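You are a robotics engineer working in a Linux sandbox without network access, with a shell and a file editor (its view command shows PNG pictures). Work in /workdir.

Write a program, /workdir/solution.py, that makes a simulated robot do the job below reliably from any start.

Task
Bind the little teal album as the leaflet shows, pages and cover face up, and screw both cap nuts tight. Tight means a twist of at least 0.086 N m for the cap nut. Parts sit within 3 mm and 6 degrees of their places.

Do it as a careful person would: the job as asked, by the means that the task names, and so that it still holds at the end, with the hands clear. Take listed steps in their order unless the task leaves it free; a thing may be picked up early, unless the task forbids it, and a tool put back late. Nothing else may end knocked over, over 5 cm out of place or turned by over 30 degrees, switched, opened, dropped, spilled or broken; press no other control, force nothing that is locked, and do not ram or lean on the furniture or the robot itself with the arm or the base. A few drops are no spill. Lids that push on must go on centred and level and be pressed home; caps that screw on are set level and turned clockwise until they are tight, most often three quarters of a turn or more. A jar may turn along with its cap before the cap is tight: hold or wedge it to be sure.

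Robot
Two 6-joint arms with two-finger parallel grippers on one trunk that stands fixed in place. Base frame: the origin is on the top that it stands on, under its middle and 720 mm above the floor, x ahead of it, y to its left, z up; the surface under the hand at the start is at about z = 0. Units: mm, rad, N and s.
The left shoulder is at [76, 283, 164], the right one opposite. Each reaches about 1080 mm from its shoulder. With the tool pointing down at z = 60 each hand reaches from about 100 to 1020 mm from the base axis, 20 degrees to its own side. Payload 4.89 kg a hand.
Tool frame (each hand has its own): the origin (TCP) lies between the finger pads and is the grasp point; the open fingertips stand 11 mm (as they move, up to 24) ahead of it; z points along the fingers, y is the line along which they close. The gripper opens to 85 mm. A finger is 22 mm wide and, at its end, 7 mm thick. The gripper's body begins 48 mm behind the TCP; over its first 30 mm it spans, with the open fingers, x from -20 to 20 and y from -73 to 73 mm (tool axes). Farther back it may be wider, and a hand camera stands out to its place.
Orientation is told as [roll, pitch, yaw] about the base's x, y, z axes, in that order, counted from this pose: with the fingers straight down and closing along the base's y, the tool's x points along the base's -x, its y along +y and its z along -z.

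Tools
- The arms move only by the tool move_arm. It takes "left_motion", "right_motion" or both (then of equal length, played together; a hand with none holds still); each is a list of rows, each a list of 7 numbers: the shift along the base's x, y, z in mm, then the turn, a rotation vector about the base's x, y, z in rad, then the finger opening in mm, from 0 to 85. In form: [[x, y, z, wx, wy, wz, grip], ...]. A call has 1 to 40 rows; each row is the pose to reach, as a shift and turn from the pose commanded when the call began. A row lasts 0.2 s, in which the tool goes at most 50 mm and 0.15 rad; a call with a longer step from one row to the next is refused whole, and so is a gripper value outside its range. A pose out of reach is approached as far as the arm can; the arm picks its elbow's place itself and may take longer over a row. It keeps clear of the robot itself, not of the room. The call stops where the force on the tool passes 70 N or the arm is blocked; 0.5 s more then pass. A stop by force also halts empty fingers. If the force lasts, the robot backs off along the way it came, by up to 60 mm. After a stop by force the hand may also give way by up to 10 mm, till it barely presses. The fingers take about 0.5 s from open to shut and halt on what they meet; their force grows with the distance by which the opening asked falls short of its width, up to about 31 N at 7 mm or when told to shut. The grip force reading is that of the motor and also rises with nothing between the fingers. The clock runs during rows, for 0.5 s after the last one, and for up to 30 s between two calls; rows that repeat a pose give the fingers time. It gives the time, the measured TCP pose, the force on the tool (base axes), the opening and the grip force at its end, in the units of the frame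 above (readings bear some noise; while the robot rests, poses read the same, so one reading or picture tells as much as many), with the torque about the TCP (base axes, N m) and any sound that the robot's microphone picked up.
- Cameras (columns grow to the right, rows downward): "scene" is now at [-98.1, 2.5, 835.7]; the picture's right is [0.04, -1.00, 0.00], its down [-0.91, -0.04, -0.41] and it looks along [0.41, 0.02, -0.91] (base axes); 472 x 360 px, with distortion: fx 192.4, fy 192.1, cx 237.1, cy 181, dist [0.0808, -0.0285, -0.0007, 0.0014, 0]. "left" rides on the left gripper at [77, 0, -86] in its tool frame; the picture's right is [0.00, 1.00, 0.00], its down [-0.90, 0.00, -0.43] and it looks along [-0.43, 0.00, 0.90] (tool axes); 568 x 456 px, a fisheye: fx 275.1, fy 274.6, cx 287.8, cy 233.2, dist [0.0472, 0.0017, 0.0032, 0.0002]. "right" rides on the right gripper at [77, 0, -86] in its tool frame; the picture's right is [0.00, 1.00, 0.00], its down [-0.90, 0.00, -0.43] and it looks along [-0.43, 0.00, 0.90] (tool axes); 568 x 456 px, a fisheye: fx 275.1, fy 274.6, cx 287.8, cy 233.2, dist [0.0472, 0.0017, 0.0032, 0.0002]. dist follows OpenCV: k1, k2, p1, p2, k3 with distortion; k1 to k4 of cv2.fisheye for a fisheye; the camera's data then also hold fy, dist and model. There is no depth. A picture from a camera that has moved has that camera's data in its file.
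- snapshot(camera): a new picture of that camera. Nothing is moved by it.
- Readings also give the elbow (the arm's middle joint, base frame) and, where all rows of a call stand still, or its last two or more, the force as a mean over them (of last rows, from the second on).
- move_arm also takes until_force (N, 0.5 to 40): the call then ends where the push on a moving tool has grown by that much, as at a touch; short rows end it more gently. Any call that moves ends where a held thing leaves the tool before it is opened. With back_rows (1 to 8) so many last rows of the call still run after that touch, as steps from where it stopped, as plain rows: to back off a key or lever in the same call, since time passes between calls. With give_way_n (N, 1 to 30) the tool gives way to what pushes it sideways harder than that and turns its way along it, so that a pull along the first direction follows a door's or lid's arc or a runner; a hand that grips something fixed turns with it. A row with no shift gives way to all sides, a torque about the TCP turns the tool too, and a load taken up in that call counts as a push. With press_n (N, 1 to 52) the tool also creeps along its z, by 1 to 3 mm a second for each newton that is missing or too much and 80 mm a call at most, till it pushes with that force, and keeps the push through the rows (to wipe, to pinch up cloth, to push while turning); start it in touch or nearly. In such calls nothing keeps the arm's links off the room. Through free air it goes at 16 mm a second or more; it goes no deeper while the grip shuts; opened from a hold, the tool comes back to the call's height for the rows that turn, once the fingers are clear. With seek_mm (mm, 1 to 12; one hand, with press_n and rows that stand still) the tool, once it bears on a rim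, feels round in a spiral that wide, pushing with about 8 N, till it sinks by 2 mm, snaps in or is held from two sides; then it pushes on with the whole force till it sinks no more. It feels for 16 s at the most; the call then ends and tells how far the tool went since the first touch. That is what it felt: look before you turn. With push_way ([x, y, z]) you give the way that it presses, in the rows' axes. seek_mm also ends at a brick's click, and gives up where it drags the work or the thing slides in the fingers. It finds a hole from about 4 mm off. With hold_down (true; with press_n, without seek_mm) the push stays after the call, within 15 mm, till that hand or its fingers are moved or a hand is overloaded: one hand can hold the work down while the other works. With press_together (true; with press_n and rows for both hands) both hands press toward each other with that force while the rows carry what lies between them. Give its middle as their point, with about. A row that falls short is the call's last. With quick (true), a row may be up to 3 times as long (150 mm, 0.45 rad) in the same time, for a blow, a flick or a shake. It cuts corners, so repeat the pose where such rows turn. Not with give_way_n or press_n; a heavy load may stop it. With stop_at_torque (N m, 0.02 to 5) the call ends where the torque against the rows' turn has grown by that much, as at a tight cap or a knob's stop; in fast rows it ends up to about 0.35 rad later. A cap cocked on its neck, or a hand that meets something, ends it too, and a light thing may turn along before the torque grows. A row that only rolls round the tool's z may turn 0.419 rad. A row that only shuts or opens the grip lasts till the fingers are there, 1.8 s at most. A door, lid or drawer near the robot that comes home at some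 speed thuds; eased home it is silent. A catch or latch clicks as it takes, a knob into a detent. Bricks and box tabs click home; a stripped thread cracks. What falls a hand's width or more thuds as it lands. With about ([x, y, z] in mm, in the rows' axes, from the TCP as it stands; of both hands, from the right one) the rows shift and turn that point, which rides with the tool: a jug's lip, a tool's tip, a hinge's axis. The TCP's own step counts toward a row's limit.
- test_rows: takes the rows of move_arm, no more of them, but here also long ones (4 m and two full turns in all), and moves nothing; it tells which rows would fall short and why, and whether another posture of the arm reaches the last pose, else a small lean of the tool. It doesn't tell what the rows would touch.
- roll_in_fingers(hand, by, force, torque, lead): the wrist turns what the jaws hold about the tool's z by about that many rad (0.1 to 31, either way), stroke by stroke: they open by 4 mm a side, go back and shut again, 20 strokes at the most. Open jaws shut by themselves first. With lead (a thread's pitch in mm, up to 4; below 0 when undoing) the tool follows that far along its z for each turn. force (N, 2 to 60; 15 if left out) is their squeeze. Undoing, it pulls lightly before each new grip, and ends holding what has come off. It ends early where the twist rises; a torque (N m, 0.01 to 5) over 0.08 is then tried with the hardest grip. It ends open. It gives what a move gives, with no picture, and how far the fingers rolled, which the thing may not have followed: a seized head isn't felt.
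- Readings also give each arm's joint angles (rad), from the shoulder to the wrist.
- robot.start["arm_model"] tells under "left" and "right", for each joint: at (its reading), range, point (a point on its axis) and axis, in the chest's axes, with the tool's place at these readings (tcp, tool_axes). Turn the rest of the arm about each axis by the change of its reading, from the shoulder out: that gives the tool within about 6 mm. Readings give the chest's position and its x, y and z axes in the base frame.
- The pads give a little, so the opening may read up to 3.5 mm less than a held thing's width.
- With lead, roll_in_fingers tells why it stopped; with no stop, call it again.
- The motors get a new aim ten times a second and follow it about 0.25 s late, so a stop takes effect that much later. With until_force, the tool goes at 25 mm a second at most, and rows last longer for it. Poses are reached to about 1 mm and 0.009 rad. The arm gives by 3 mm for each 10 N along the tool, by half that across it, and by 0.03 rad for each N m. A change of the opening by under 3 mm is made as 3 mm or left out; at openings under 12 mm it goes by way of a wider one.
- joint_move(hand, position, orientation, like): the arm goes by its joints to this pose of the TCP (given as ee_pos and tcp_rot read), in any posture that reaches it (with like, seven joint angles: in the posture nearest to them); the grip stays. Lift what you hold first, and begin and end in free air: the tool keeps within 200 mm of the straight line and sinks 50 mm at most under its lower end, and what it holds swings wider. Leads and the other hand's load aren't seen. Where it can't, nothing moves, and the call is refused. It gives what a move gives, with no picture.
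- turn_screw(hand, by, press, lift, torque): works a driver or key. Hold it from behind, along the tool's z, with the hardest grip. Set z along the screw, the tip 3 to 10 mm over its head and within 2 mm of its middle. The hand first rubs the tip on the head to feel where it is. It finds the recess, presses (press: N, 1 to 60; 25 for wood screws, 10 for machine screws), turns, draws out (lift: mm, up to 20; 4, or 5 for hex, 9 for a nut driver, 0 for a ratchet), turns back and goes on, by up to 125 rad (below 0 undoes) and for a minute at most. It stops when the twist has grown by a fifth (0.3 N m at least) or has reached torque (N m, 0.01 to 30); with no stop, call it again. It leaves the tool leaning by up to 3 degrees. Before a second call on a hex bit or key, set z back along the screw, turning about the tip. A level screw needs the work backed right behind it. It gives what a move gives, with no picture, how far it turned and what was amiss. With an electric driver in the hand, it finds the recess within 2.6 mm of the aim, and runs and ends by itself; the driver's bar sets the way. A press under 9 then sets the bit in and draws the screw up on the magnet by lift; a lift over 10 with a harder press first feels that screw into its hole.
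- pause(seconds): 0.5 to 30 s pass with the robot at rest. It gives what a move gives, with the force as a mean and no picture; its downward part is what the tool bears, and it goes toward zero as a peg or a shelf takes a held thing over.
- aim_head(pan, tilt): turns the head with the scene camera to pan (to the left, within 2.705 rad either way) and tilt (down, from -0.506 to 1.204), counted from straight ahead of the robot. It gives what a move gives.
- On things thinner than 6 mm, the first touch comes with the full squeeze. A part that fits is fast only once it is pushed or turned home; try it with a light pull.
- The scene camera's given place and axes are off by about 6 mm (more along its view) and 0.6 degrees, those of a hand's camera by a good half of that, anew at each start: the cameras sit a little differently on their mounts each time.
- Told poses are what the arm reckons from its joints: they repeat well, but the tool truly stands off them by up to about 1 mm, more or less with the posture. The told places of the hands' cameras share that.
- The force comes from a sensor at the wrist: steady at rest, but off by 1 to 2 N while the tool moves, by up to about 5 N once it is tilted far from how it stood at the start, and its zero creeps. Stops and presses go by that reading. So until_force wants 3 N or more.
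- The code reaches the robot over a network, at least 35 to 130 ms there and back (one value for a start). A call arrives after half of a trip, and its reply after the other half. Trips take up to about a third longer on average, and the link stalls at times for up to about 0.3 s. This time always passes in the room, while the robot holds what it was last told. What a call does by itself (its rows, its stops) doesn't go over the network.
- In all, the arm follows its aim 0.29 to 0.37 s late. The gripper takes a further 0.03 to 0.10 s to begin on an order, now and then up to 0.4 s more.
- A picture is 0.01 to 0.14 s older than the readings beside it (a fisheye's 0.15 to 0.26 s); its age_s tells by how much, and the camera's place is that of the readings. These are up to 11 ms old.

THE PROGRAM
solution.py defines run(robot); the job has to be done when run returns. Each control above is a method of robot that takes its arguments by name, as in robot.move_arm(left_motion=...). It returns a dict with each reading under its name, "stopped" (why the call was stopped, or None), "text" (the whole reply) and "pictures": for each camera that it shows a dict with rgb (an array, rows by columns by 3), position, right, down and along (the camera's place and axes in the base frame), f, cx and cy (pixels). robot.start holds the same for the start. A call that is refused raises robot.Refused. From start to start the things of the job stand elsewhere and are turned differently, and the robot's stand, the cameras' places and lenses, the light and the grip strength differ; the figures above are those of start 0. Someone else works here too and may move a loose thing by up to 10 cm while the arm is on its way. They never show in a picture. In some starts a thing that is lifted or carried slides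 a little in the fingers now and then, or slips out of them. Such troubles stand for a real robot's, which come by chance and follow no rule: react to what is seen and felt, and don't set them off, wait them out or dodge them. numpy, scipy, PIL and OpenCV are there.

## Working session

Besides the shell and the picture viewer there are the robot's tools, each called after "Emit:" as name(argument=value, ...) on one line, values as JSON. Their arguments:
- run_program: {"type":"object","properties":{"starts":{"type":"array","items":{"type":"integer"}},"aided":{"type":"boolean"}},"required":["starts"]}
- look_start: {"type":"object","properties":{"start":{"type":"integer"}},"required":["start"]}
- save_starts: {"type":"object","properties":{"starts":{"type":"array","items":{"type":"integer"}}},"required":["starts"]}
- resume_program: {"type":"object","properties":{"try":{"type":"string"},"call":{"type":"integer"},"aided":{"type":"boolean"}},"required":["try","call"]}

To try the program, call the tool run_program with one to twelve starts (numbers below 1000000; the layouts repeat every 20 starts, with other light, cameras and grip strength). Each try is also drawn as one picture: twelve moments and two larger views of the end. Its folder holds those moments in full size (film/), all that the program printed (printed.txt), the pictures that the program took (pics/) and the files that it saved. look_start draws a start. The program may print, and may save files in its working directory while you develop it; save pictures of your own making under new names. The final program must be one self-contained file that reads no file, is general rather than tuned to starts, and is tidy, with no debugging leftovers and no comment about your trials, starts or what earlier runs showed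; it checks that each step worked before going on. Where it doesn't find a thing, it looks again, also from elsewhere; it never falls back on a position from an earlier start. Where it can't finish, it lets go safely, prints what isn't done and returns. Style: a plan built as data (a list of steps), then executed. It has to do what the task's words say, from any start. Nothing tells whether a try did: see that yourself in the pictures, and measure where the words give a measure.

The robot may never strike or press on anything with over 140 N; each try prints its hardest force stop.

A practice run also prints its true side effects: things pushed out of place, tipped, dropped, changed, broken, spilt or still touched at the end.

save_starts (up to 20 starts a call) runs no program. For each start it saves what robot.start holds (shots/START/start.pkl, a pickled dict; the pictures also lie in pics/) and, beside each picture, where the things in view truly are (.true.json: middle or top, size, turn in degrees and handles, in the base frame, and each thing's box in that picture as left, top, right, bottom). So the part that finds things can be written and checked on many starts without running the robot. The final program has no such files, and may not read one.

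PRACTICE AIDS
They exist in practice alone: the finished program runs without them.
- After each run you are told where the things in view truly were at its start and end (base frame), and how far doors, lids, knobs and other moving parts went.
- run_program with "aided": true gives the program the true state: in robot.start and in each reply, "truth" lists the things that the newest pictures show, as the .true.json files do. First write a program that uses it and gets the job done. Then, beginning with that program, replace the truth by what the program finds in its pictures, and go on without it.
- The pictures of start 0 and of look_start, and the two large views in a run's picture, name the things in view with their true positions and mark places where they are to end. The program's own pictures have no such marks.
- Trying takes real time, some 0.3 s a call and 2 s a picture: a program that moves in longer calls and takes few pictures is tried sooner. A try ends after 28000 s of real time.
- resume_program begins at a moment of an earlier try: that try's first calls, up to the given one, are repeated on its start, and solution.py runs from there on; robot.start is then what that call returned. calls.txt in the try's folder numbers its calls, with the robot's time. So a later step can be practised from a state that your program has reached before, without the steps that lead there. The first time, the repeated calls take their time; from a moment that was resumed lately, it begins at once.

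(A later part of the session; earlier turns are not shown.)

```bash
cd /workdir; cat src/60_job.py
```

```text
# ---------------------------------------------------------------- the job

HIGH = 330.0
# Rounds of places (x, y to the hand's own side, z, yaw) from which to look over the table.
LOOKOUTS = [
    [(335, 390, 225, 0.0), (335, 220, 225, 0.0), (335, 50, 225, 0.0)],
    [(320, 470, 190, 1.2), (300, 300, 190, 2.2), (280, 140, 190, 2.2), (260, 0, 190, 0.6)],
    [(380, 560, 300, 0.0), (370, 330, 300, -0.8), (350, 110, 300, -0.8)],
]
SQUEEZE = 5.0
NUT_GRIP = 15.2    # the TCP over a held nut's top
TIGHT = 0.086      # N m
# The torques asked in successive rolls: the later ones are for pads that slip before they reach the first.
TORQUES = [1.6 * TIGHT] * 5 + [1.45 * TIGHT, 1.3 * TIGHT, 1.2 * TIGHT]
TRIES = 16
# Where a leaf may have got to, from its seat: against the posts, on one of them, or hanging on both.
ASTRAY = [(level((0, y, 0), heading), LOOSE) for y, heading in ((-11, 0), (-6, 0.15), (-6, -0.15))] + [
    (frame((0, 0, rise), turn((0, pitch, 0))), THREADED)
    for rise, pitch in ((5, 0), (4, 0.06), (4, -0.06), (10, 0), (8, 0.12), (8, -0.12), (15, 0))]
# The tool's pitches for tipping a nut over: at taking it, and at letting it go on its side or its foot.
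TAKING_PITCH, TIPPED_PITCHES = -0.62, (0.95, 0.75)


def held_squarely(nut):
    """Whether a nut sits upright in the middle of the pads; its pose is in the tool frame."""
    return tilt_of(nut.pose) < 0.05 and abs(nut.middle[0]) < 2.5 and abs(nut.middle[2] - NUT_GRIP) < 2.5


class Job:
    def __init__(self, robot, wanted):
        self.robot, self.wanted = robot, wanted
        self.hands = [Hand(robot, "left"), Hand(robot, "right")]
        self.bench = self.busy = None
        self.pushed = []    # the shifts by which parts were pushed since the last good grip

    # ------------------------------------------------------------ moving about

    def use(self, hand):
        """Only one hand at a time is over the board; the other waits at its own side."""
        if self.busy not in (None, hand):
            self.park(self.busy)
        self.busy = hand
        return hand

    def hand_for(self, spot):
        if self.busy and abs(spot[1]) < 60:
            return self.busy
        return self.hands[0 if spot[1] > 0 else 1]

    def park(self, hand):
        rest = tool_pose((400, 400 * hand.side, HIGH), 0)
        if self.bench and hand.aim[2, 3] < 200:
            self.travel(hand, rest)
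        else:
            hand.move(at_height(hand.aim, HIGH), rest)
        self.busy = None

    def route(self, hand, goal, *onward):
        """A way to the goal, and on from there, that the arm can follow; None if there is none."""
        return next((way for way in self.bench.routes(hand, goal) if hand.can_follow([*way, *onward])), None)

    def travel(self, hand, goal, *onward, grip=None):
        way = self.route(hand, goal, *onward)
        if way is None:
            raise Mishap(f"the {hand.name} hand finds no clear way")
        hand.move(*way, grip=grip, step=30.0 if hand.load else 45.0)

    def look_at(self, hand, spot, yaw, height=85.0):
        """A view of the spot from the nearest place over it that the hand can take."""
        shifts = sorted(grid(np.arange(-125, 126, 25), np.arange(-125, 126, 25), [height]), key=np.linalg.norm)
        for shift, turned in itertools.product(shifts, (0, np.pi)):
            pose = tool_pose(spot + shift, yaw + turned)
            way = self.bench.allows(hand, pose, 85.0, 4.0) and self.route(hand, pose)
            if way:
                hand.move(*way, grip=85.0, step=45.0)
                return hand.look()
        raise Mishap(f"the {hand.name} hand cannot get over a part")

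    def look_round(self, hand, lookouts):
        self.use(hand)
        views = []
        for x, y, z, yaw in lookouts:
            pose = tool_pose((x, y * hand.side, z), yaw * hand.side)
            if self.bench is None:
                hand.move(at_height(pose, max(z, hand.aim[2, 3])), pose)
            elif self.bench.allows(hand, pose, 85.0, 4.0):
                self.travel(hand, pose, grip=85.0)
            views.append(hand.look())
        return views

    # ------------------------------------------------------------ the survey

    def survey(self):
        """Find the album, calibrate both cameras on it, then find all the rest."""
        for hand in self.hands:
            self.park(hand)
            hand.outlook = hand.look()
        views = []
        for lookouts in LOOKOUTS:
            for hand in self.hands:
                views += self.look_round(hand, lookouts)
                hand.eye.learn_grey([view for view in views if view.eye is hand.eye])
            covers = [cover for cover in find(BACK, views) if cover.score > 0.65]
            if covers:
                break
        else:
            raise Mishap("the back cover is not to be seen")
        guess = level((*covers[0].middle[:2], BOARD.thickness + BACK.thickness), heading_of(covers[0].pose))
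        for hand in self.hands[::-1]:
            self.calibrate(self.use(hand), guess, [view for view in views if view.eye is hand.eye])
        board = fit_outline(BOARD, self.busy.jig @ frame((0, -JIG_Y, -BACK.thickness)), views, freedom=LYING).pose
        leaflet = find_leaflet(board, views)
        note("board", desc(board), "leaflet", leaflet is not None and desc(leaflet))  #DEV
        if leaflet is None:
            raise Mishap("the leaflet is not to be seen")
        self.bench = Bench(board, leaflet, self.wanted)
        self.bench.refresh(views)

    def calibrate(self, hand, guess, far_views):
        """Measure the back cover and the camera's mounting together, from both ends and by touch."""
        views, heading = [], heading_of(guess)
        for height, turned, ahead in ((130, np.pi, 40), (52, np.pi, 10), (130, 0, 40), (52, 0, 10)):
            pose = tool_pose(guess[:3, 3] + UP * height, heading + turned) @ frame((-ahead, 0, 0))
            hand.move(at_height(pose, max(pose[2, 3], hand.aim[2, 3])), pose, grip=85.0)
            views.append(hand.look())
        hand.reconcile()
        fit = fit_outline(BACK, guess, views, (20, 14, 9, 6, 4), (10, 10, 1, FIXED, FIXED, 0.1), eye=hand.eye)
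        if fit.support < 0.55:
            raise Mishap(f"the {hand.name} camera does not make out the back cover")
        over = tool_pose(placed(fit.pose, (0, -8, tip_reach(14))), heading)
        hand.move(shifted(over, UP * 30), shifted(over, UP * 6), grip=14.0)
        touched = hand.feel(shifted(over, UP * -5))
        top = hand.pose[2, 3] - tip_reach(hand.opening)
        hand.move(shifted(over, UP * 50))
        if not touched or abs(top - fit.pose[2, 3]) > 3:
            raise Mishap("the back cover is not felt where it is seen")
        fit = fit_outline(BACK, at_height(fit.pose, top), views + far_views, (4, 3, 2, 2), LYING, eye=hand.eye)
        hand.jig = fit_outline(BACK, fit.pose, views, (2, 2), LYING).pose
        note("jig", hand.name, desc(hand.jig), round(fit.support, 2), hand.eye.error[:3, 3])  #DEV

    def board_motion(self, hands):
        """How the board has moved, as these waiting hands see it; also gives their new views."""
        before = fit_outline(BOARD, self.bench.board, [hand.outlook for hand in hands], freedom=LYING)
        views = [hand.look() for hand in hands]
        after = fit_outline(BOARD, before.pose, views, (80, 60, 40, 25, 14, 8, 5, 3, 2), ADRIFT)
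        note("board watch", [hand.name for hand in hands], desc(inverse(before.pose) @ after.pose), round(before.support, 2), round(after.support, 2), after.sides[:4])  #DEV
        return (after.pose @ inverse(before.pose) if after.support > 0.6 * before.support else None), views

    def board_stays(self):
        """Whether the board lies where it did; if not, it is measured anew from both ends."""
        busy, jig = self.busy, self.bench.jig
        motion, _ = self.board_motion([hand for hand in self.hands if hand is not busy])
        if motion is not None and np.linalg.norm((motion @ jig - jig)[:3, 3]) < 3.5:
            return True
        self.withdraw()
        self.busy = busy
        motion, views = self.board_motion(self.hands)
        if motion is None:
            raise Mishap("the board is not clearly seen")
        self.bench.follow(motion)
        for hand, view in zip(self.hands, views):
            hand.jig, hand.outlook, hand.unsure = motion @ hand.jig, view, True
        return False

    def doubt_album(self):
        for hand in self.hands:
            hand.unsure = True

    def check_album(self, hand):
        """Measure the album anew from both ends, unless it is covered: by its top leaf, and within
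        the play of that leaf's holes by the posts. A leaf that has come off is wanted again."""
        tips, layers = placed(hand.jig, POST_TIPS), self.bench.layers()[:-3:-1]
        views = [self.look_at(hand, tips.mean(0), heading_of(hand.jig) + turned, 45) for turned in (0, np.pi)]
        top, *under = (measured(part.kind, hand.jig @ part.pose, views, (14, 9, 6, 4, 3, 2), LYING) for part in layers)
        note("album", hand.name, top.kind.name, desc(top.pose), [round(part.score, 2) for part in (top, *under)])  #DEV
        if top.score < PLAUSIBLE and any(part.score > 0.75 for part in under):
            self.bench.unbind()
            raise Mishap(f"the {top.kind.name} has come off the posts")
        if top.score > CERTAIN:
            holes = placed(top.pose @ inverse(layers[0].pose), POST_TIPS)
            fits = [fit_outline(POST, frame(hole), views, (5, 3, 2, 2), LYING) for hole in holes]
            note("posts", (holes - tips)[:, :2].ravel(), np.array([fit.pose[:2, 3] for fit in fits]).ravel() - tips[:, :2].ravel(), [round(fit.support, 2) for fit in fits])  #DEV
            if min(fit.support for fit in fits) > 0.55:
                tips = [fit.pose[:3, 3] for fit in fits]
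            first, second = holes + np.clip(tips - holes, -HOLE_PLAY, HOLE_PLAY)
            spine = level((first + second) / 2, np.arctan2(*(second - first)[1::-1]))
            hand.jig, hand.unsure = spine @ frame((0, -POST_Y, -POST_HEIGHT)), False

    def carry_to_album(self, hand, place):
        """Bring the held part to this pose in the back cover's frame, wherever that is by then."""
        self.travel(hand, hand.jig @ place @ inverse(hand.load.pose))
        if not self.board_stays():
            self.travel(hand, hand.jig @ place @ inverse(hand.load.pose))
        self.check_load(hand)

    # ------------------------------------------------------------ picking up and laying down

    def locate(self, kind):
        """The loose part of that kind to deal with first; looks round if any is missing."""
        bench = self.bench
        for lookouts in LOOKOUTS:
            for hand in sorted(self.hands, key=lambda hand: hand is not self.busy):
                if len(bench.lying(kind)) < bench.wanted[kind]:
                    bench.refresh(self.look_round(hand, lookouts))
        if not bench.lying(kind):
            raise Mishap(f"no {kind.name} is to be seen")
        for part in bench.on_album():
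            if part.kind is kind:
                return part
            self.lay_down(self.take(part))

        def trouble(part):
            grasp = best_grasp(bench, self.hand_for(part.middle), part)
            return 5 * len(bench.lying_on(part)) + (grasp.cost if grasp else 20) + part.failures
        return min(bench.lying(kind), key=trouble)

    def inspect(self, hand, part):
        """Measure the part from close by: narrow parts from the side too."""
        grasp = best_grasp(self.bench, hand, part)
        yaw = yaw_and_lean(grasp.tool)[0] if grasp else heading_of(part.pose)
        views, side = [], np.copysign(np.pi / 2, -part.pose[:3, 2] @ turn(UP * yaw)[:, 1])
        for turned in (side, 0) if part.kind.width < 30 else (0,):
            views.append(self.look_at(hand, part.middle, yaw + turned))
            self.bench.refresh(views[-1:])
            if part not in self.bench.loose:
                raise Mishap(f"the {part.kind.name} is no longer where it was")
        now = self.bench.settled(sighted(part.kind, part.pose, views, (6, 4, 3, 2, 2)), views)
        note("inspect", part.kind.name, desc(now.pose), round(now.score, 2), "TIPPED" * now.tipped)  #DEV
        if now.score < PLAUSIBLE:
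            self.bench.loose.remove(part)
            raise Mishap(f"the {part.kind.name} is not clearly seen")
        part.pose, part.tipped = now.pose, now.tipped
        return views

    def take(self, part, aside=()):
        """Pick the part up, first setting aside what is in the way. Gives the hand."""
        bench = self.bench
        hand = self.use(self.hand_for(part.middle))
        views = self.inspect(hand, part)
        grasp = self.choose_grasp(hand, part)
        others = [other for other in bench.loose if other is not part and other not in aside]
        in_the_way = [other for other in bench.lying_on(part) if other in others]
        if not grasp:
            in_the_way += [other for other in others
                           if other.box().distance(part.middle) < 100 and best_grasp(bench, hand, part, [other])
                           and not best_grasp(bench, hand, part)]
        if in_the_way:
            note("in the way", in_the_way[0].kind.name)  #DEV
            self.lay_down(self.take(in_the_way[0], (*aside, part)), away_from=part)
            return self.take(part, (*aside, in_the_way[0]))
        poor = grasp and grasp.cost > 3.3 and not on_edge(part)
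        awkward = not grasp or part.failures % 4 == 3 or (poor and (part.failures or len(self.pushed) < 2))
        if awkward and not bench.on_posts(part) and self.push_clear(hand, part):
            raise Mishap(f"the {part.kind.name} had to be pushed clear first")
        if not grasp:
            raise Mishap(f"there is no room to grasp the {part.kind.name}")
        note("grasp", desc(grasp.tool), "open", grasp.opening, "grounded", grasp.grounded, "cost", round(grasp.cost, 2))  #DEV
        self.travel(hand, *grasp.approach(), grip=grasp.opening)
        hand.move(advanced(grasp.tool, -28))
        view = hand.look()
        now = sighted(part.kind, part.pose, [view], (5, 3, 2))
        note("last look", desc(now.pose), round(now.score, 2))  #DEV
        part.failures += 1
        if now.score < PLAUSIBLE or np.linalg.norm(view.project(now.middle) - view.project(part.middle)) > 9:
            bench.refresh([view])
            raise Mishap(f"the {part.kind.name} has moved")
        if not part.tipped:
            pose = bench.settled(measured(part.kind, part.pose, views + [view], (3, 2)), views + [view]).pose
            grasp.tool, part.pose = pose @ inverse(part.pose) @ grasp.tool, pose
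        self.grip(hand, part, grasp)
        return hand

    def choose_grasp(self, hand, part):
        """The best grasp that the arm can reach; after failures, another one."""
        skipped = 12 * (part.failures // 2 % 3)
        options = itertools.chain(*(itertools.islice(grasps(self.bench, hand, part), *span)
< truncated lines 277-387 >
...nd.aim, -25), step=8.0)
        self.board_stays()
        if hand.holding:
            self.lay_down(hand)
        elif hand.load:
            kind, failures, hand.load = hand.load.kind, hand.load.failures, None
            if at_album:
                found = [self.nut_on_post(hand, x) for x in bench.free_posts()] if kind is NUT \
                    else [self.leaf_on_posts(hand, kind)]
                bench.loose += filter(None, found)
            known = list(bench.loose)
            bench.refresh([self.look_at(hand, spot, yaw, 150)])
            for part in bench.lying(kind):
                part.failures = part.failures if part in known else failures

    # ------------------------------------------------------------ threading the leaves

    def seat(self, hand, kind):
        """Where the next leaf belongs."""
        return hand.jig @ frame((0, POST_Y - kind.hole_y, self.bench.height + kind.thickness))

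    def stack(self, leaves):
        """Thread the last of these leaves, and before it any other that has come off again."""
        for kind in leaves[len(self.bench.bound):]:
            self.thread(kind)

    def thread(self, kind):
        """Put the next leaf over both posts."""
        part = self.locate(kind)
        hand = self.use(self.hand_for(part.middle))
        if hand.unsure:
            self.check_album(hand)
        if self.bench.on_posts(part) and part.failures != 1:
            self.bench.loose.remove(part)
        else:
            hides_album = hand.unsure and part in self.bench.on_album()
            hand = self.take(part)
            if hides_album:
                raise Mishap(f"the {kind.name} had to be taken off the album first")
            load = hand.load
            if load.score < PLAUSIBLE or overhang(kind, load.pose) > MOST_OVERHANG or tilt_of(load.pose) > 0.6 \
                    or hand.opening < kind.width - 5 or abs(load.middle[0]) > 42:
                raise Mishap(f"the {kind.name} sits askew in the fingers")
            self.lower_onto_posts(hand)
            self.let_go(hand, 8.0)
        self.press_home(hand, kind)

    def lower_onto_posts(self, hand):
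        load = hand.load
        seats = [self.seat(hand, load.kind) @ frame(axes=turn(UP * angle))
                 for angle in ((0, np.pi) if load.kind is SPACER else (0,))]
        seat = min(seats, key=lambda seat: abs(hand.wrist_angle(seat @ inverse(load.pose))[0]))
        tips = hand.jig[2, 3] + POST_HEIGHT
        over = at_height(inverse(hand.jig) @ seat, POST_HEIGHT + load.kind.thickness + 2.5)
        self.carry_to_album(hand, shifted(over, UP * (DROOP + 12)))
        for dx, dy in ((0, 0), (0, 0), (0.7, 0), (-0.7, 0), (0, 0.7), (0, -0.7)):
            self.line_up(hand, hand.jig @ over @ frame((dx, dy, 0)))
            if overhang(load.kind, load.pose) > MOST_OVERHANG + 1:
                raise Mishap(f"the {load.kind.name} has slid in the fingers")
            floor = hand.jig[2, 3] + self.bench.crest + 0.8
            hand.feel(shifted(hand.aim, UP * (floor - hand.hull(hand.pose)[:, 2].min())))
            part = Part(load.kind, self.check_load(hand))
            note("lowered", desc(part.pose), "holes", placed(inverse(hand.jig), part.holes()).ravel())  #DEV
            if load.score > PLAUSIBLE and part.holes()[:, 2].max() - load.kind.thickness < tips - 2.5:
                return
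            hand.move(shifted(hand.aim, UP * (tips + 8 - part.box().corners()[:, 2].min())), step=6.0)
        self.doubt_album()
        raise Mishap(f"the {load.kind.name} does not go over the posts")

    def line_up(self, hand, goal):
        """Bring the held part to this pose, as the camera sees it."""
        load, nudge = hand.load, np.zeros(3)
        for _ in range(5):
            tool = shifted(goal @ inverse(load.pose), nudge)
            hand.move(shifted(tool, UP * 4), tool, step=4.0)
            before, part = load.pose, Part(load.kind, self.check_load(hand))
            if load.score < PLAUSIBLE:
                raise Mishap(f"the {load.kind.name} is not clearly seen in the fingers")
            wanted = Part(load.kind, goal)
            misses = (wanted.middle - part.middle)[None] if load.kind is NUT else wanted.holes() - part.holes()
            note("line up", misses.ravel(), "nudge", nudge)  #DEV
            if np.linalg.norm(misses[:, :2], axis=1).max() < 0.5 and np.abs(misses[:, 2]).max() < 1.5:
                return
            if np.linalg.norm(before[:3, 3] - load.pose[:3, 3]) < 0.8:
                nudge += 0.6 * np.clip(misses.mean(0), -1, 1) * (1, 1, 0)

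    def leaf_on_posts(self, hand, kind):
        """The next leaf as it lies or hangs on the posts; None if it is not there. One that lies
        against the posts can look much the same, so that is tried as well."""
        seat, along = self.seat(hand, kind), np.copysign(np.pi / 2, yaw_and_lean(hand.aim)[0])
        views = [self.look_at(hand, seat[:3, 3], yaw, 55) for yaw in (along, 0.0)]
        part = measured(kind, seat, views, (3, 2, 2), THREADED)
        for offset, freedom in ASTRAY:
            if part.score < 0.75:
                other = measured(kind, seat @ offset, views, (6, 4, 3, 2), freedom)
                part = other if other.score > part.score + 0.1 else part
        note("on posts?", desc(part.pose), round(part.score, 2), "rise", placed(inverse(seat), part.holes())[:, 2])  #DEV
        return part if part.score > SURE and self.bench.on_posts(part) and part.middle[2] > seat[2, 3] - 2 else None

    def press_home(self, hand, kind):
        """See that the leaf lies down on the stack; while it hangs on the posts, press and rub it."""
        seat, felt_down = self.seat(hand, kind), False
        for _ in range(5):
            part = self.leaf_on_posts(hand, kind)
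            if part is None:
                self.bench.refresh([self.look_at(hand, seat[:3, 3], np.pi / 2, 120)])
                raise Mishap(f"the {kind.name} did not stay on the posts")
            rise = placed(inverse(seat), part.holes())[:, 2]
            if part.score > CERTAIN and np.abs(rise).max() < (2.6 if felt_down else 1.3):
                return self.bench.bind(part)
            press = tool_pose(placed(seat, (0, kind.hole_y, tip_reach(0))), heading_of(seat))
            self.travel(hand, shifted(press, UP * (rise.max() + 4)), grip=0.0)
            hand.feel(shifted(press, UP * -3), force=6.0)
            felt_down = abs(hand.pose[2, 3] - press[2, 3]) < 1.0
            if not felt_down:
                hand.wipe(*2 * ring(8), *1.2 * ring(8), np.zeros(3))
        part.failures = 1
        self.bench.loose.append(part)
        raise Mishap(f"the {kind.name} does not lie down on the stack")

    # ------------------------------------------------------------ the cap nuts

    def screw(self):
        """Set a cap nut on a free post, unless one stands there already, and turn it tight."""
        bench = self.bench
        nut = next((nut for nut in bench.lying(NUT) if bench.on_posts(nut)), None)
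        if nut:
            hand = self.use(self.busy or self.hand_for(nut.middle))
        else:
            nut = self.locate(NUT)
            hand = self.take(nut)
            if nut.tipped:
                self.stand_up(hand, nut.tipped)
                raise Mishap("the cap nut had to be stood upright first")
            if not held_squarely(hand.load) or not bench.stands_level(nut):
                raise Mishap("the cap nut has to be stood level first")
            nut = self.set_on_post(hand, np.array([bench.free_posts()[0], POST_Y, POST_HEIGHT]))
        self.tighten(hand, nut)

    def stand_up(self, hand, quarters):
        """Set the held nut down where the hand has room to swing, and tip it over so many times."""
        bench, obstacles = self.bench, [self.bench.leaflet, *self.bench.obstacles()]
        for place in bench.free_places(hand, NUT, hand.aim):
            tool = shifted(place @ inverse(hand.load.pose), UP * 10)
            sweep = swing(place, 0.0, TAKING_PITCH) + swing(place, TAKING_PITCH, TIPPED_PITCHES[0])
            hull = np.vstack([hand.hull(shifted(pose, UP * -12), NUT.width + 8) for pose in sweep])
            wrists = np.array([placed(pose, UP * -WRIST_BEHIND) for pose in sweep])
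            if all(hand.reaches(pose, 4.0) for pose in sweep) and bench.leaflet.distance(wrists).min() > 200 \
                    and all(box.distance(hull).min() > 3 for box in obstacles) and self.route(hand, tool, *sweep):
                break
        else:
            raise Mishap("there is no room to turn the cap nut over")
        note("stand up", quarters, desc(place))  #DEV
        self.travel(hand, tool, *sweep)
        hand.feel(shifted(tool, UP * -14))
        self.let_go(hand, 8.0)
        bench.loose.append(Part(NUT, place))
        pitch = 0.0
        for tipped in TIPPED_PITCHES[-quarters:]:
            for onward, opening in ((TAKING_PITCH, NUT.width - SQUEEZE), (tipped, NUT.width + 8)):
                hand.move(*swing(place, pitch, onward))
                hand.feel(shifted(hand.aim, UP * -11))
                hand.set_grip(opening)
                note("quarter", hand.opening, hand.reading("finger_force"))  #DEV
                pitch = onward
        hand.move(*swing(place, pitch, 0.0))

    def set_on_post(self, hand, place):
        """Lower the held nut till the post is inside it. Gives the nut as it stands there."""
        tip = placed(hand.jig, place)
        axes = hand.upright_over(tip)[:3, :3] @ hand.load.pose[:3, :3]
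        self.carry_to_album(hand, inverse(hand.jig) @ frame(tip + UP * (NUT.thickness + 26), axes))
        post = fit_outline(POST, hand.jig @ frame(place), [hand.look()], (8, 5, 3, 2, 2), LYING)
        note("post", post.pose[:3, 3] - tip, round(post.support, 2))  #DEV
        tip = post.pose[:3, 3] if post.support > 0.6 else placed(hand.jig, place)
        over = frame(tip + UP * (NUT.thickness + 2.0), axes)
        for dx, dy in ((0, 0), (0, 0), (1.2, 0), (-1.2, 0), (0, 1.2), (0, -1.2)):
            self.line_up(hand, shifted(over, (dx, dy, 0)))
            if not held_squarely(hand.load):
                raise Mishap("the cap nut has slid in the fingers")
            # The thread's catching may be felt before the nut is right down, so feel twice.
            lowest = shifted(hand.aim, UP * -9)
            touched = all(hand.feel(lowest, force=4.0, step=0.7) for _ in range(2))
            nut = Part(NUT, self.check_load(hand))
            foot = min(nut.middle[2], hand.pose[2, 3] - NUT_GRIP) - NUT.thickness
            note("nut bottom over tip", nut.middle[2] - NUT.thickness - tip[2], foot - tip[2], (nut.middle - over[:3, 3])[:2])  #DEV
            if touched and foot < tip[2] - 1.7:
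                self.bench.loose.append(nut)
                return nut
            hand.move(shifted(hand.aim, UP * 4), step=4.0)
        raise Mishap("the cap nut does not go over the post")

    def nut_on_post(self, hand, post_x):
        """The nut that stands or sits on that post; None if there is none."""
        tip = placed(hand.jig, (post_x, POST_Y, POST_HEIGHT))
        views = [self.look_at(hand, tip, yaw, 50) for yaw in (np.pi / 2, 0.0)]
        tops = (hand.jig[2, 3] + self.bench.height + NUT.thickness, tip[2] + NUT.thickness - 3.5)
        nut = max((measured(NUT, frame((*tip[:2], top)), views) for top in tops), key=lambda nut: nut.score)
        note("nut", desc(nut.pose), round(nut.score, 2), "over its seat", round(nut.middle[2] - tops[0], 2))  #DEV
        return nut if nut.score > PLAUSIBLE and self.bench.on_posts(nut) else None

    def tighten(self, hand, nut):
        """Turn the nut down the post till it has twice withstood the torque; then see that it is down."""
        post_x = np.copysign(HOLE_X, placed(inverse(hand.jig), nut.middle)[0])
        post = hand.jig @ frame((post_x, POST_Y, self.bench.height))
        seated, withstood = post[2, 3] + NUT.thickness, 0
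        if hand.load and abs(hand.load.middle[0]) > 1.2:
            hand.set_grip(NUT.width + 8)
            hand.load = None
        for torque in TORQUES:
            if not hand.load:
                tool = hand.upright_over(at_height(post, nut.middle[2] + NUT_GRIP)[:3, 3])
                if np.linalg.norm((hand.aim - tool)[:3, 3]) > 8:
                    self.travel(hand, shifted(tool, UP * 20), grip=NUT.width + 8)
                hand.settle(tool)
            angle, borne = hand.roll(6.0 if withstood else 14.0, torque)
            nut.pose = at_height(nut.pose, max(seated, nut.middle[2] - THREAD_PITCH * angle / (2 * np.pi)))
            withstood += borne > 1.15 * TIGHT
            if withstood > 1 and borne > 1.15 * TIGHT:
                break
        hand.move(advanced(hand.aim, -22), step=8.0)
        seen = self.nut_on_post(hand, post_x)
        if seen is None:
            self.bench.loose.remove(nut)
            raise Mishap("the cap nut did not stay on its post")
        nut.pose = seen.pose
        if withstood < 2 or seen.middle[2] > seated + 3.0:
            raise Mishap("the cap nut does not come tight")
        self.bench.loose.remove(nut)
        self.bench.bind(seen)

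    # ------------------------------------------------------------ finishing

    def withdraw(self):
        if self.busy:
            self.park(self.busy)

    def release(self):
        """Set whatever is still held straight down."""
        for hand in self.hands:
            if hand.holding:
                self.use(hand).feel(shifted(hand.aim, -UP * hand.hull(hand.aim)[:, 2].min()), force=4.0, step=4.0)
                self.let_go(hand, 8.0)

    def persist(self, step, arguments):
        """Carry out a step, beginning it anew after a mishap. Gives None, or the last mishap."""
        for attempt in range(TRIES):
            try:
                if attempt:
                    self.tidy_hand()
                return step(self, *arguments)
            except (Mishap, self.robot.Refused, ValueError) as mishap:
                note("MISHAP", mishap)  #DEV
                reason = str(mishap)
                print(f"Setback: {reason}")
        return reason


LEAVES = [YELLOW, SPACER, PINK, SPACER, CREAM, FRONT]

PLAN = [
    ("find the album and its parts", Job.survey, ()),
    *[(f"thread the {kind.name} onto the posts", Job.stack, (LEAVES[:count],)) for count, kind in enumerate(LEAVES, 1)],
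    ("screw the first cap nut tight", Job.screw, ()),
    ("screw the second cap nut tight", Job.screw, ()),
    ("take the hands away", Job.withdraw, ()),
]


def run(robot):
    job = Job(robot, LEAVES + [NUT, NUT])
    for index, (name, step, arguments) in enumerate(PLAN):
        note("=====", name)  #DEV
        reason = job.persist(step, arguments)
        if reason:
            for way_out in (Job.tidy_hand, Job.release, Job.withdraw):
                job.persist(way_out, ())
            print(f"Stopped: {reason}. Not done:", "; ".join(name for name, _, _ in PLAN[index:-1]))
            return
    print("The album is bound.")
```

```bash
cd /workdir; sed -n 270,392p src/60_job.py
```

```text
        self.grip(hand, part, grasp)
        return hand

    def choose_grasp(self, hand, part):
        """The best grasp that the arm can reach; after failures, another one."""
        skipped = 12 * (part.failures // 2 % 3)
        options = itertools.chain(*(itertools.islice(grasps(self.bench, hand, part), *span)
                                    for span in ((skipped, 120), (skipped,))))
        return next((grasp for grasp in options if self.route(hand, *grasp.approach())), None)

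    def push_clear(self, hand, part):
        """Push a part that cannot be grasped to a better place; False if there is no way to."""
        for tool, shift, drags in itertools.islice(pushes(self.bench, hand, part, self.pushed), 120):
            way = [shifted(tool, offset) for offset in (UP * 35, -UP, shift, shift + UP * 35)]
            if self.route(hand, *way):
                note("push", part.kind.name, desc(tool), "by", shift, "DRAG" * drags)  #DEV
                self.travel(hand, *way, grip=0.0)
                hand.feel(shifted(tool, UP * 4), step=4.0) or hand.feel(shifted(tool, -UP))
                blocked = hand.wipe(shift) if drags else hand.feel(shifted(hand.aim, shift), force=5.0, step=4.0)
                hand.move(shifted(hand.aim, -3 * unit(shift)), shifted(hand.aim, UP * 35 - 3 * unit(shift)), step=8.0)
                self.pushed += [shift] * (3 if blocked else 1)
                self.doubt_album()    # the board may have slid along
                self.bench.loose.remove(part)
                self.bench.refresh([self.look_at(hand, part.middle + shift / 2, yaw_and_lean(tool)[0], 120)])
                return True
        return False

    def grip(self, hand, part, grasp):
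        """Lower the fingers round the part, shut them, lift, and see how it sits in them."""
        kind = part.kind
        lunge = tip_reach(kind.width) - tip_reach(grasp.opening)    # the tips go forward as they shut
        touched = hand.feel(advanced(grasp.tool, -4), step=2.5) \
            or hand.feel(advanced(grasp.tool, lunge + 2.5 if grasp.grounded else 0), step=0.8)
        short = placed(inverse(hand.pose), grasp.tool[:3, 3])[2]
        if touched and short > 2.0:
            raise Mishap(f"the fingers met something above the {kind.name}")
        back = lunge - 0.4 if touched and lunge > 0.8 else 0.0
        sunk = self.bench.depth_in_stack(placed(advanced(hand.pose, -back), finger_points(kind.width)))
        note("sunk", round(sunk, 2)) if sunk else None  #DEV
        back += sunk if sunk > 1.0 else 0.0    # or the fingers would take hold of the album as well
        if back:
            hand.move(advanced(hand.aim, -back))
        hand.set_grip(0.0 if on_edge(part) else kind.width - SQUEEZE)
        held = inverse(hand.pose) @ (level(part.middle, yaw_and_lean(hand.pose)[0]) if kind is NUT else part.pose)
        hand.load = Part(kind, shifted(held, (0, -held[1, 3], 0)))
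        note("gripped", "opening", hand.opening, "force", hand.reading("finger_force"), hand.reading("force"), "short", round(short, 2))  #DEV
        if not hand.holding or hand.opening > kind.width + 2 or hand.reading("finger_force") < 9:
            hand.load = None
            raise Mishap(f"the fingers did not take hold of the {kind.name}")
        self.bench.loose.remove(part)
        self.pushed.clear()
        hand.load.failures = part.failures
        hand.move(shifted(hand.aim, UP * 30), step=6.0)
        self.check_load(hand)

    def check_load(self, hand):
        """Measure the held part in the fingers. Gives its pose in the base frame."""
        load = hand.load
        if not hand.holding:
            raise Mishap(f"the {load.kind.name} slipped out of the fingers")
        view = hand.look()
        best = in_fingers(Part(load.kind, view.tool @ load.pose), view)
        load.score = best.score
        note("in hand", desc(inverse(view.tool @ frame(axes=FINGERS_DOWN)) @ best.pose), round(best.score, 2), "was", desc(frame(axes=FINGERS_DOWN) @ load.pose), "opening", hand.opening)  #DEV
        if best.score > PLAUSIBLE:
            load.pose = inverse(view.tool) @ best.pose
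        return view.tool @ load.pose

    def lay_down(self, hand, away_from=None):
        """Lay the held part flat on a free place of the board."""
        bench, load = self.bench, hand.load
        roll = np.arctan2(-load.pose[1, 2], -load.pose[2, 2]) if load.kind is SPACER else 0.0
        upright = hand.opening < 8 or abs(roll) > 0.6
        held = frame(load.pose[:3, 3], turn((0.6, 0, 0)) @ FINGERS_DOWN) if upright else load.pose
        for place in bench.free_places(hand, load.kind, hand.aim):
            tool = place @ inverse(held)
            tool = shifted(tool, UP * (bench.board[2, 3] - hand.hull(tool)[:, 2].min()))
            if bench.allows(hand, tool, spare=4.0) and (away_from is None or away_from.box().distance(place[:3, 3]) > 50) \
                    and self.route(hand, shifted(tool, UP * 30), tool):
                break
        else:
            raise Mishap(f"there is no free place for the {load.kind.name}")
        note("lay down", load.kind.name, desc(place), "on edge", upright)  #DEV
        self.travel(hand, shifted(tool, UP * 30), tool)
        if not hand.feel(shifted(tool, UP * 6), force=4.0, step=3.0):
            hand.feel(shifted(tool, UP * -3))
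        if upright:
            hand.move(shifted(hand.aim, UP * 5))
        self.let_go(hand, 14.0)
        bench.loose.append(Part(load.kind, place, failures=max(0, load.failures - 1)))
        if upright:
            self.topple(hand, place)

    def topple(self, hand, place):
        """Sweep the shut fingers across a strip's place, just above it, in case it stands on its edge."""
        over = tool_pose(placed(place, UP * (4 + tip_reach(0))), yaw_and_lean(hand.aim)[0])
        start, end = (over @ frame((0, y, 0)) for y in (-19, 10))
        self.travel(hand, shifted(start, UP * 20), grip=0.0)
        hand.feel(start, step=3.0) or hand.feel(end, step=3.0)
        hand.move(shifted(hand.aim, UP * 25), step=8.0)

    def let_go(self, hand, spare):
        hand.set_grip(hand.load.kind.width + spare)
        hand.load = None
        hand.move(advanced(hand.aim, -22), step=8.0)

    def tidy_hand(self):
        """After a mishap: free the hand, and look for anything that it has lost."""
        hand, bench = self.busy, self.bench
        if bench is None or hand is None:
            return
        spot, yaw = at_height(hand.aim, PLAN_HEIGHT)[:3, 3], yaw_and_lean(hand.aim)[0]
        at_album = np.linalg.norm(spot - bench.jig[:3, 3]) < 110
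        if not hand.holding and hand.hull(hand.aim)[:, 2].min() < CLEAR_HEIGHT - 5:
            if at_album and not hand.load:
                self.doubt_album()
            hand.set_grip(min(85.0, hand.opening + 10))
            hand.move(advanced(hand.aim, -25), step=8.0)
        self.board_stays()
        if hand.holding:
            self.lay_down(hand)
        elif hand.load:
            kind, failures, hand.load = hand.load.kind, hand.load.failures, None
```

```bash
cd /workdir; cat src/50_bench.py
```

```text
# ---------------------------------------------------------------- the bench

CERTAIN, SURE, PLAUSIBLE = 0.62, 0.48, 0.33
CLEAR_HEIGHT = 46.0
DROOP = 16.0    # room left under a carried leaf, which may tip in the fingers


class Bench:
    """What is known of the table: the board, the leaflet, the album and the loose parts."""

    def __init__(self, board, leaflet, wanted):
        self.board, self.wanted = board, Counter(wanted)
        self.jig = board @ frame((0, JIG_Y, BACK.thickness))
        self.bound, self.loose = [], []
        self.floors = [Box.spanning(board, (-900, 900), (-900, 900), (-50, -BOARD.thickness)),
                       Part(BOARD, board).box()]
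        self.rests = [Box.spanning(board @ frame((x, y, 0)), (-REST_WIDTH / 2, REST_WIDTH / 2),
                                   (-length / 2, length / 2), (0, REST_HEIGHT)) for x, y, length in RESTS]
        self.leaflet = Box.spanning(leaflet @ frame(axes=turn((-LEAFLET_LEAN, 0, 0))),
                                    (-LEAFLET_LENGTH / 2, LEAFLET_LENGTH / 2), (0, LEAFLET_DEPTH), (0, LEAFLET_HEIGHT))

    def obstacles(self, without=()):
        """Boxes round all that stands or lies on the board."""
        album = [Box.spanning(self.jig, (-75, 75), (-36.5, 36.5), (-BACK.thickness, 0.3)),
                 Box.spanning(self.jig, (-67, 67), (-28.5, 28.5), (-BACK.thickness, self.crest))]
        album += [Box.spanning(self.jig @ frame((x, POST_Y, 0)), (-2.5, 2.5), (-2.5, 2.5), (0, POST_HEIGHT))
                  for x in (-HOLE_X, HOLE_X)]
        parts = [part for part in self.bound if part.kind is NUT] + self.loose
        return self.rests + album + [part.box() for part in parts if part not in without]

    def layers(self):
        """The back cover and the leaves bound on it, with their poses in the back cover's frame."""
        layers = [Part(BACK, frame())]
        for kind in (part.kind for part in self.bound if part.kind is not NUT):
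            layers.append(Part(kind, frame((0, POST_Y - kind.hole_y, layers[-1].middle[2] + kind.thickness))))
        return layers

    @property
    def height(self):
        """How far the stack's top face lies over the back cover."""
        return self.layers()[-1].middle[2]

    @property
    def crest(self):
        """The same, with the photos that stand out on it."""
        return self.height + self.layers()[-1].kind.relief

    def depth_in_stack(self, points):
        x, y, z = placed(inverse(self.jig), points).T
        within = (np.abs(x) < BACK.length / 2 + 1) & (np.abs(y) < BACK.width / 2 + 1)
        return (self.height - z[within]).max(initial=0.0)

    def bind(self, part):
        self.bound.append(part)
        self.wanted[part.kind] -= 1

    def unbind(self):
        self.wanted[self.bound.pop().kind] += 1

    def follow(self, motion):
        """Move the board and all that is on it."""
        self.board, self.jig = motion @ self.board, motion @ self.jig
        for thing in self.floors + self.rests + self.bound + self.loose:
            thing.pose = motion @ thing.pose

    def lying(self, kind):
        return [part for part in self.loose if part.kind is kind]

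    def refresh(self, views):
        """Drop the loose parts that these views show to be gone, and add the missing ones."""
        for part in list(self.loose):
            points = part.box().corners()
            showing = [view for view in nearest_views(part.pose, views)
                       if view.sees(points, [self.leaflet]).mean() > 0.7 and view.facing(part.pose) > 0.45
                       and np.linalg.norm(view.camera[:2, 3] - part.middle[:2]) < 0.9 * view.camera[2, 3]]
            if showing and not self.on_posts(part):
                now = sighted(part.kind, part.pose, showing)
                if now.score < PLAUSIBLE:
                    note("gone", part.kind.name, desc(part.pose), round(now.score, 2))  #DEV
                    self.loose.remove(part)
                elif apart(now, part) > 3:
                    note("shifted", part.kind.name, desc(part.pose), "to", desc(now.pose), round(now.score, 2))  #DEV
                    part.pose, part.tipped = now.pose, now.tipped
        screens = [self.leaflet] + [part.box().widened(2.0) for part in self.bound if part.kind is NUT]
        for kind, count in self.wanted.items():
            if len(self.lying(kind)) < count:
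                for part in find(kind, views, screens):
                    part = self.rested(part, nearest_views(part.pose, views)) if kind is NUT and part.score > SURE else part
                    known = any(other.kind is kind and same_place(other, part) for other in self.loose) \
                        or any(other.kind is kind and apart(other, part) < 3.5 for other in self.bound)
                    if part.score > SURE and not known and len(self.lying(kind)) < count:
                        note("found", kind.name, desc(part.pose), round(part.score, 2))  #DEV
                        self.loose.append(part)

    def rested(self, nut, views):
        """The nut moved along the line of sight till it stands on something, if it fits the views
        there too: one view does not tell how far off it is."""
        poses = []
        for view in views[:1]:
            start = view.camera[:3, 3] - UP * NUT.thickness / 2
            ray = nut.middle - UP * NUT.thickness - start
            for box in self.floors + [box for box in self.obstacles() if box.half[:2].min() > 20]:
                reach = box.entry(start, ray)
                if abs(reach - 1) < 0.4 and box.distance(start + reach * ray + UP) > 0.5:
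                    poses.append(shifted(nut.pose, (reach - 1) * ray))
        poses.sort(key=lambda pose: -pose[2, 3])
        return next((replace(nut, pose=pose) for pose in poses if sighted(NUT, pose, views).score > 0.8 * nut.score), nut)

    def lying_on(self, part):
        """The loose parts that would be lifted along with this one."""
        above = []
        for other in self.loose:
            x, y, z = placed(inverse(part.pose), other.underside()).T
            over = (np.abs(x) < part.kind.length / 2) & (np.abs(y) < part.kind.width / 2)
            if other is not part and over.any() and np.median(z[over]) > -0.5 * part.kind.thickness - 0.5:
                above.append(other)
        return above

    def on_album(self):
        return self.lying_on(Part(BACK, self.jig))

    def on_posts(self, part):
        """Whether a leaf has both posts in its holes, or a nut has one in its thread."""
        if part.kind is NUT:
            x, y, z = placed(inverse(self.jig), part.middle)
            return np.hypot(abs(x) - HOLE_X, y - POST_Y) < 3.5 and z < POST_HEIGHT + NUT.thickness - 1
        x, y, z = placed(inverse(self.jig), part.holes()).T
        return np.hypot(np.abs(x) - HOLE_X, y - POST_Y).max() < 3.5 and z.max() < POST_HEIGHT + 1

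    def free_posts(self):
        capped = [np.sign(placed(inverse(self.jig), part.middle)[0]) for part in self.bound if part.kind is NUT]
        return [side * HOLE_X for side in (-1, 1) if side not in capped]

    def floor_under(self, points):
        """The height of the board or the table under each of these points."""
        points = points + 10 * UP
        return points[..., 2] - np.min([box.entry(points, -UP) for box in self.floors], 0)

    def stands_level(self, nut):
        """Whether a nut stands squarely on the board or the table, leaning on nothing."""
        floors = self.floor_under(nut.middle + 1.5 * ring(12))
        foot = at_height(nut.pose, floors[0] + 1.5)[:3, 3]
        return np.abs(nut.middle[2] - NUT.thickness - floors).max() < 4.0 and np.ptp(floors) < 1 \
            and all(box.distance(foot + 12 * ring(24)).min() > 0.2 for box in self.floors + self.obstacles([nut]))

    def settled(self, part, views):
        """The part measured anew as lying flat on the board or the table, if it does."""
        kind, floor = part.kind, self.floor_under(part.middle)
        flat = level((*part.middle[:2], floor + kind.thickness), heading_of(part.pose))
        if kind is NUT:
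            if not self.stands_level(part):
                return part
            return replace(part, pose=flat if part.tipped else fit_outline(NUT, flat, views, (3, 2, 2), LYING).pose)
        gaps = part.underside()[:, 2] - floor
        if abs(gaps.mean()) > 1.3 or np.abs(gaps).max() > 2.6:
            return part
        lying = measured(kind, flat, views, (3, 2, 2), LYING)
        return lying if lying.score > 0.9 * part.score else part

    def allows(self, hand, tool, opening=None, spare=0.0):
        """Whether the hand can stand at this pose, clear of the leaflet."""
        return hand.reaches(tool, spare) and self.leaflet.distance(hand.hull(tool, opening)).min() > 4 + spare

    def routes(self, hand, goal):
        """Lists of poses that lead to the goal, over what lies on the table and round the leaflet."""
        height = CLEAR_HEIGHT + DROOP * bool(hand.load and hand.load.kind is not NUT)
        start, end = (shifted(pose, UP * max(0.0, height - hand.hull(pose)[:, 2].min())) for pose in (hand.aim, goal))
        ways = [[]]
        for x, y in (end[:2, 3], start[:2, 3], self.jig[:2, 3], (self.jig[0, 3] + 30, 200 * hand.side),
                     (330, 330 * hand.side), (330, 60 * hand.side)):
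            spot = (x, y, max(start[2, 3], end[2, 3]))
            ways.append([frame(spot, start[:3, :3]), frame(spot, end[:3, :3])])
        for way in ways:
            if all(self.allows(hand, pose, spare=-2.5) for pose in hand.path([start, *way, end], 20.0)[2:]):
                yield [start, *way, end, goal]

    def free_places(self, hand, kind, near):
        """Poses at which a part could lie flat on the board with room for the fingers, nearest first."""
        obstacles = self.obstacles()
        along, across = (26, 26) if kind is NUT else (kind.length / 2 + 6, kind.width / 2 + 16)
        patch = grid(np.linspace(-along, along, 21), np.linspace(-across, across, 13), [2 - kind.thickness])
        spots = placed(self.board, grid(np.arange(-400, 401, 20), np.arange(-90, 91, 15), [kind.thickness]))
        for spot in sorted(spots, key=lambda spot: np.linalg.norm(spot[:2] - near[:2, 3])):
            for heading in heading_of(self.board) + np.arange(4) * np.pi / 2:
                points = placed(level(spot, heading), patch)
                if hand.fold(frame(spot, FINGERS_DOWN)) > FOLD_NEAREST + 12 \
                        and self.floors[1].distance(points - 3 * UP).max() < 3 \
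                        and all(box.distance(points).min() > 3 and np.isinf(box.entry(points, UP)).all()
                                for box in obstacles if box.distance(spot) < 110):
                    yield level(spot, heading)


def apart(first, second):
    """How far two poses of a part lie apart, at its middle or at its ends."""
    reach = 0 if first.kind is NUT else first.kind.length / 2
    ends = [placed(part.pose, grid((-reach, reach), [0], [0])) for part in (first, second)]
    return min(np.linalg.norm(ends[0] - other, axis=1).max() for other in (ends[1], ends[1][::-1]))


# ---------------------------------------------------------------- choosing a grasp

OVERHANG = 2.5
MOST_OVERHANG = 8.0


@dataclass
class Grasp:
    """The tool's pose for shutting the fingers across a part, and their opening before."""
    tool: np.ndarray
    opening: float
    grounded: bool    # the fingertips have to go down to the floor
    cost: float

    def approach(self):
        """The poses before, at and after the grasp."""
        return advanced(self.tool, -60), self.tool, shifted(self.tool, UP * 35)


def overhang(kind, held):
    """How far the fingers reach below a part that has this pose in the tool frame."""
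    return -placed(inverse(held), finger_points(kind.width))[:, 2].min() - kind.thickness


def on_edge(part):
    """Whether a strip leans so steeply that the fingers will take it by its faces."""
    return part.kind is SPACER and abs(part.pose[2, 1]) > 0.48


def stances(part):
    """Ways to set the fingers across a part: their axes, the offset along it, and a cost."""
    if part.kind is NUT:
        yaws = heading_of(part.pose) + np.array([0, np.pi]) if part.tipped == 1 else np.arange(24) * np.pi / 12
        for yaw, pitch, offset in grid(yaws, np.arange(-4, 5) * 0.15, (0, -3.5, 3.5, -7, 7)):
            yield tool_pose((0, 0, 0), yaw, (0, pitch, 0))[:3, :3], offset, \
                2 * abs(pitch) + 0.08 * abs(offset) + bool(pitch or offset)
        return
    roll = np.arctan2(part.pose[2, 1], part.pose[2, 2])
    askew = [roll] if on_edge(part) else [0.0] if abs(roll) < 0.03 else roll * np.array([0, 0.35, 0.7, 1])
    for flip, off_roll, pitch, offset in grid((0, np.pi), askew, (0, -0.16, 0.16, -0.26, 0.26, -0.36, 0.36, -0.48, 0.48),
                                              (0, -8, 8, -16, 16, -25, 25, -35, 35, -46, 46, -56, 56)):
        axes = part.pose[:3, :3] @ turn((-off_roll, 0, 0)) @ turn((0, pitch, 0)) @ turn(UP * flip) @ FINGERS_DOWN
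        yield axes, offset, 2.5 * abs(pitch) + 2 * abs(off_roll) + 0.012 * abs(offset) + (abs(offset) > 40)


def grasp_at(part, axes, offset, opening, floors, obstacles):
    """The grasp with the fingers sunk as deep round the part as is useful and possible."""
    kind, tip = part.kind, tip_reach(part.kind.width)
    along = axes[:, 0] if kind is NUT else part.pose[:3, 0]
    tool = advanced(frame(placed(part.pose, (0, 0, -kind.thickness / 2)) + offset * along, axes), -tip)
    pitch, roll = np.abs(axes[:, 2] @ part.pose[:3, :2])
    useful = 3.0 if kind is NUT else kind.width / 2 * roll - FINGER_WIDTH / 4 * pitch + kind.thickness / 2 + OVERHANG
    sweep = [finger_points(width) for width in (kind.width, opening)]
    starts = placed(advanced(tool, -100), np.vstack([*sweep, BODY_POINTS]))
    to_floor, to_obstacle = (min((box.entry(starts, axes[:, 2]).min() for box in boxes), default=np.inf) - 100
                             for boxes in (floors, obstacles))
    grounded = kind is not NUT and to_floor < min(useful - 0.5, to_obstacle - 1.2)
    tool = advanced(tool, to_floor if grounded else min(useful, to_floor - 0.6, to_obstacle - 0.8))
    held = inverse(tool) @ part.pose
    if kind is NUT:
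        bite, enough = tip - placed(held, (0, 0, -NUT_DOME))[2], 5.4
    elif on_edge(part):
        bite, enough = tip - placed(held, (offset, 0, 0))[2], 4.0
    else:
        rims = [placed(held, grid(offset + np.linspace(-20, 20, 41), [side * kind.width / 2], [0])) for side in (-1, 1)]
        bite = min(tip - rim[np.abs(rim[:, 0]) < FINGER_WIDTH / 2, 2].min(initial=np.inf) for rim in rims)
        # The pads' straight ends ride up a thin edge; their corners do not.
        bite, enough = bite - 1.5 * (pitch < 0.11), 3.0
    if bite < 0.42 * enough:
        return None
    cost = 2.5 * max(0.0, 1 - bite / enough) + 0.3 * grounded + 0.3 * (opening < kind.width + 7) \
        + 0.03 * (useful - min(useful, to_obstacle))
    return Grasp(tool, opening, grounded, cost + (overhang(kind, held) > MOST_OVERHANG - 1))


def grasps(bench, hand, part, without=()):
    """The feasible grasps, best first."""
    floors, near, found = [bench.floors[0], bench.floors[1].widened(1.0)], [], []
    for box in bench.obstacles([part, *without]):
        if box.half[:2].min() > 20 and np.isfinite(box.entry(part.middle + 3 * UP, -UP)):
            floors.append(box.widened(1.0))
        elif box.distance(part.middle) < 130:
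            near.append(box)
    if part.failures % 2 and part.kind is not NUT and not on_edge(part):    # it may lie on something unseen
        floors.append(Box.spanning(part.pose, (-90, 90), (-60, 60), (-part.kind.thickness - 5, -part.kind.thickness)))
    for axes, offset, cost in sorted(stances(part), key=lambda stance: stance[2]):
        while found and found[0].cost <= cost:
            yield found.pop(0)
        for spare, margin in ((8.0, 3.0), (8.0, 1.5), (4.5, 1.0)):
            grasp = grasp_at(part, axes, offset, part.kind.width + spare, floors, [box.widened(margin) for box in near])
            if grasp and all(bench.allows(hand, advanced(grasp.tool, -back), grasp.opening, 1.0) for back in (0, 60)):
                grasp.cost += cost + 0.1 * (3 - margin) + 0.04 * abs(hand.wrist_angle(grasp.tool)[0]) \
                    + 0.15 * (not bench.allows(hand, grasp.tool, grasp.opening, 7.0))
                found = sorted(found + [grasp], key=lambda grasp: grasp.cost)
    yield from found


def best_grasp(bench, hand, part, without=()):
    return next(grasps(bench, hand, part, without), None)


def swing(place, first, last):
    """Poses that pitch the tool about its fingertips, just over a nut at this place."""
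    return [advanced(tool_pose(place[:3, 3] + UP * 3, heading_of(place), (0, pitch, 0)), -tip_reach(NUT.width))
            for pitch in np.linspace(first, last, int(abs(last - first) / 0.12) + 2)]


# ---------------------------------------------------------------- pushing a part clear

def rim_spots(part):
    """Spots on the part's upper rim, each with the level direction into the part and a cost."""
    kind = part.kind
    if kind is NUT:
        return [(placed(part.pose, -way * kind.width / 2 - UP * NUT_DOME), part.pose[:3, :3] @ way, 0) for way in ring(12)]
    ends = [((side * kind.length / 2, y, 0), -side * part.pose[:3, 0], abs(y))
            for side in (-1, 1) for y in ((0,) if kind is SPACER else (0, -17, 17))]
    edges = [((x, side * kind.width / 2, 0), -side * part.pose[:3, 1], abs(x) / 3)
             for side in (-1, 1) for x in (0, -50, 50, -63, 63)]
    # Pushed up or down its slope, a steep leaf could turn on its face.
    return [(placed(part.pose, spot), unit(way * (1, 1, 0)), cost) for spot, way, cost in ends + edges
            if kind is SPACER or abs(way[2]) < 0.3]


def pushes(bench, hand, part, tried):
    """Ways to push a part to where it can be grasped: the pose of the shut fingers, their shift, and
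    whether they drag it by its top face. Short pushes come first, and those unlike the ones tried."""
    kind = part.kind
    boxes = bench.floors + [box.widened(1.5) for box in bench.obstacles([part]) if box.distance(part.middle) < 260]

    def swept(points, shift):
        return points + np.linspace(0, 1, 30)[:, None, None] * shift

    def helps(shift):
        """Whether the part can slide that far and then be grasped well."""
        sole = part.underside() + 1.5 * UP
        flat = Part(kind, level((*(part.middle + shift)[:2], bench.board[2, 3] + kind.thickness), heading_of(part.pose)))
        lies_flat = all(box.distance(flat.underside() + UP).min() > 0 for box in boxes)
        grasp = all(box.distance(swept(sole, shift)).min() > min(0, box.distance(sole).min()) - 1 for box in boxes) \
            and best_grasp(bench, hand, flat if lies_flat else Part(kind, shifted(part.pose, shift)), [part])
        return grasp and grasp.cost < 1.7

    def allowed(tool, shift):
        return all(bench.allows(hand, shifted(tool, share * shift), 0.0, 3.0) for share in (0, 0.5, 1))

    def beside(spot, shift):
        way = unit(shift)
        for pitch, turned in itertools.product((0, 0.35, -0.35), np.arange(4) * np.pi / 2):
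            tool = tool_pose((0, 0, 0), np.arctan2(way[1], way[0]) + turned, (0, pitch, 0))
            points = hand.hull(tool, 0.0)
            tip = points[points[:, 2].argmin(), 2]
            low = points[points[:, 2] < tip + 16]
            tool = shifted(tool, spot + UP * (60 - tip) - low.mean(0) * (1, 1, 0) - way * (np.ptp(low @ way) / 2 + 4))
            room = min(box.entry(swept(hand.hull(tool, 0.0), shift), -UP).min() for box in boxes)
            tool = shifted(tool, -UP * min(room - 0.3, 60 + kind.thickness + 2))
            if room > 61.2 and allowed(tool, shift):
                yield tool, shift, False

    def on_top(spot, shift):
        for turned in np.arange(4) * np.pi / 2:
            tool = tool_pose(spot + UP * tip_reach(0), heading_of(part.pose) + turned)
            if all(box.distance(swept(hand.hull(tool, 0.0), shift)).min() > 0.5 for box in boxes) and allowed(tool, shift):
                yield tool, shift, True

    def repeats(way):
        return sum(unit(old) @ way > 0.7 for old in tried)

    holds = [(beside, *hold) for hold in rim_spots(part)]
    if kind is not NUT and tilt_of(part.pose) < 0.6:
        holds += [(on_top, part.middle, turn(UP * heading_of(part.pose)) @ way, 110) for way in ring(8)]
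    options = [(distance + cost + 70 * repeats(way), fingers, spot, (distance + 8) * way)
               for fingers, spot, way, cost in holds for distance in (20, 45, 75, 105) if repeats(way) < 3]
    options.sort(key=lambda option: option[0])
    for wary in (True, False):
        for _, fingers, spot, shift in options:
            if next(fingers(spot, shift), None) and (not wary or helps(shift - 8 * unit(shift))):
                yield from fingers(spot, shift)
```

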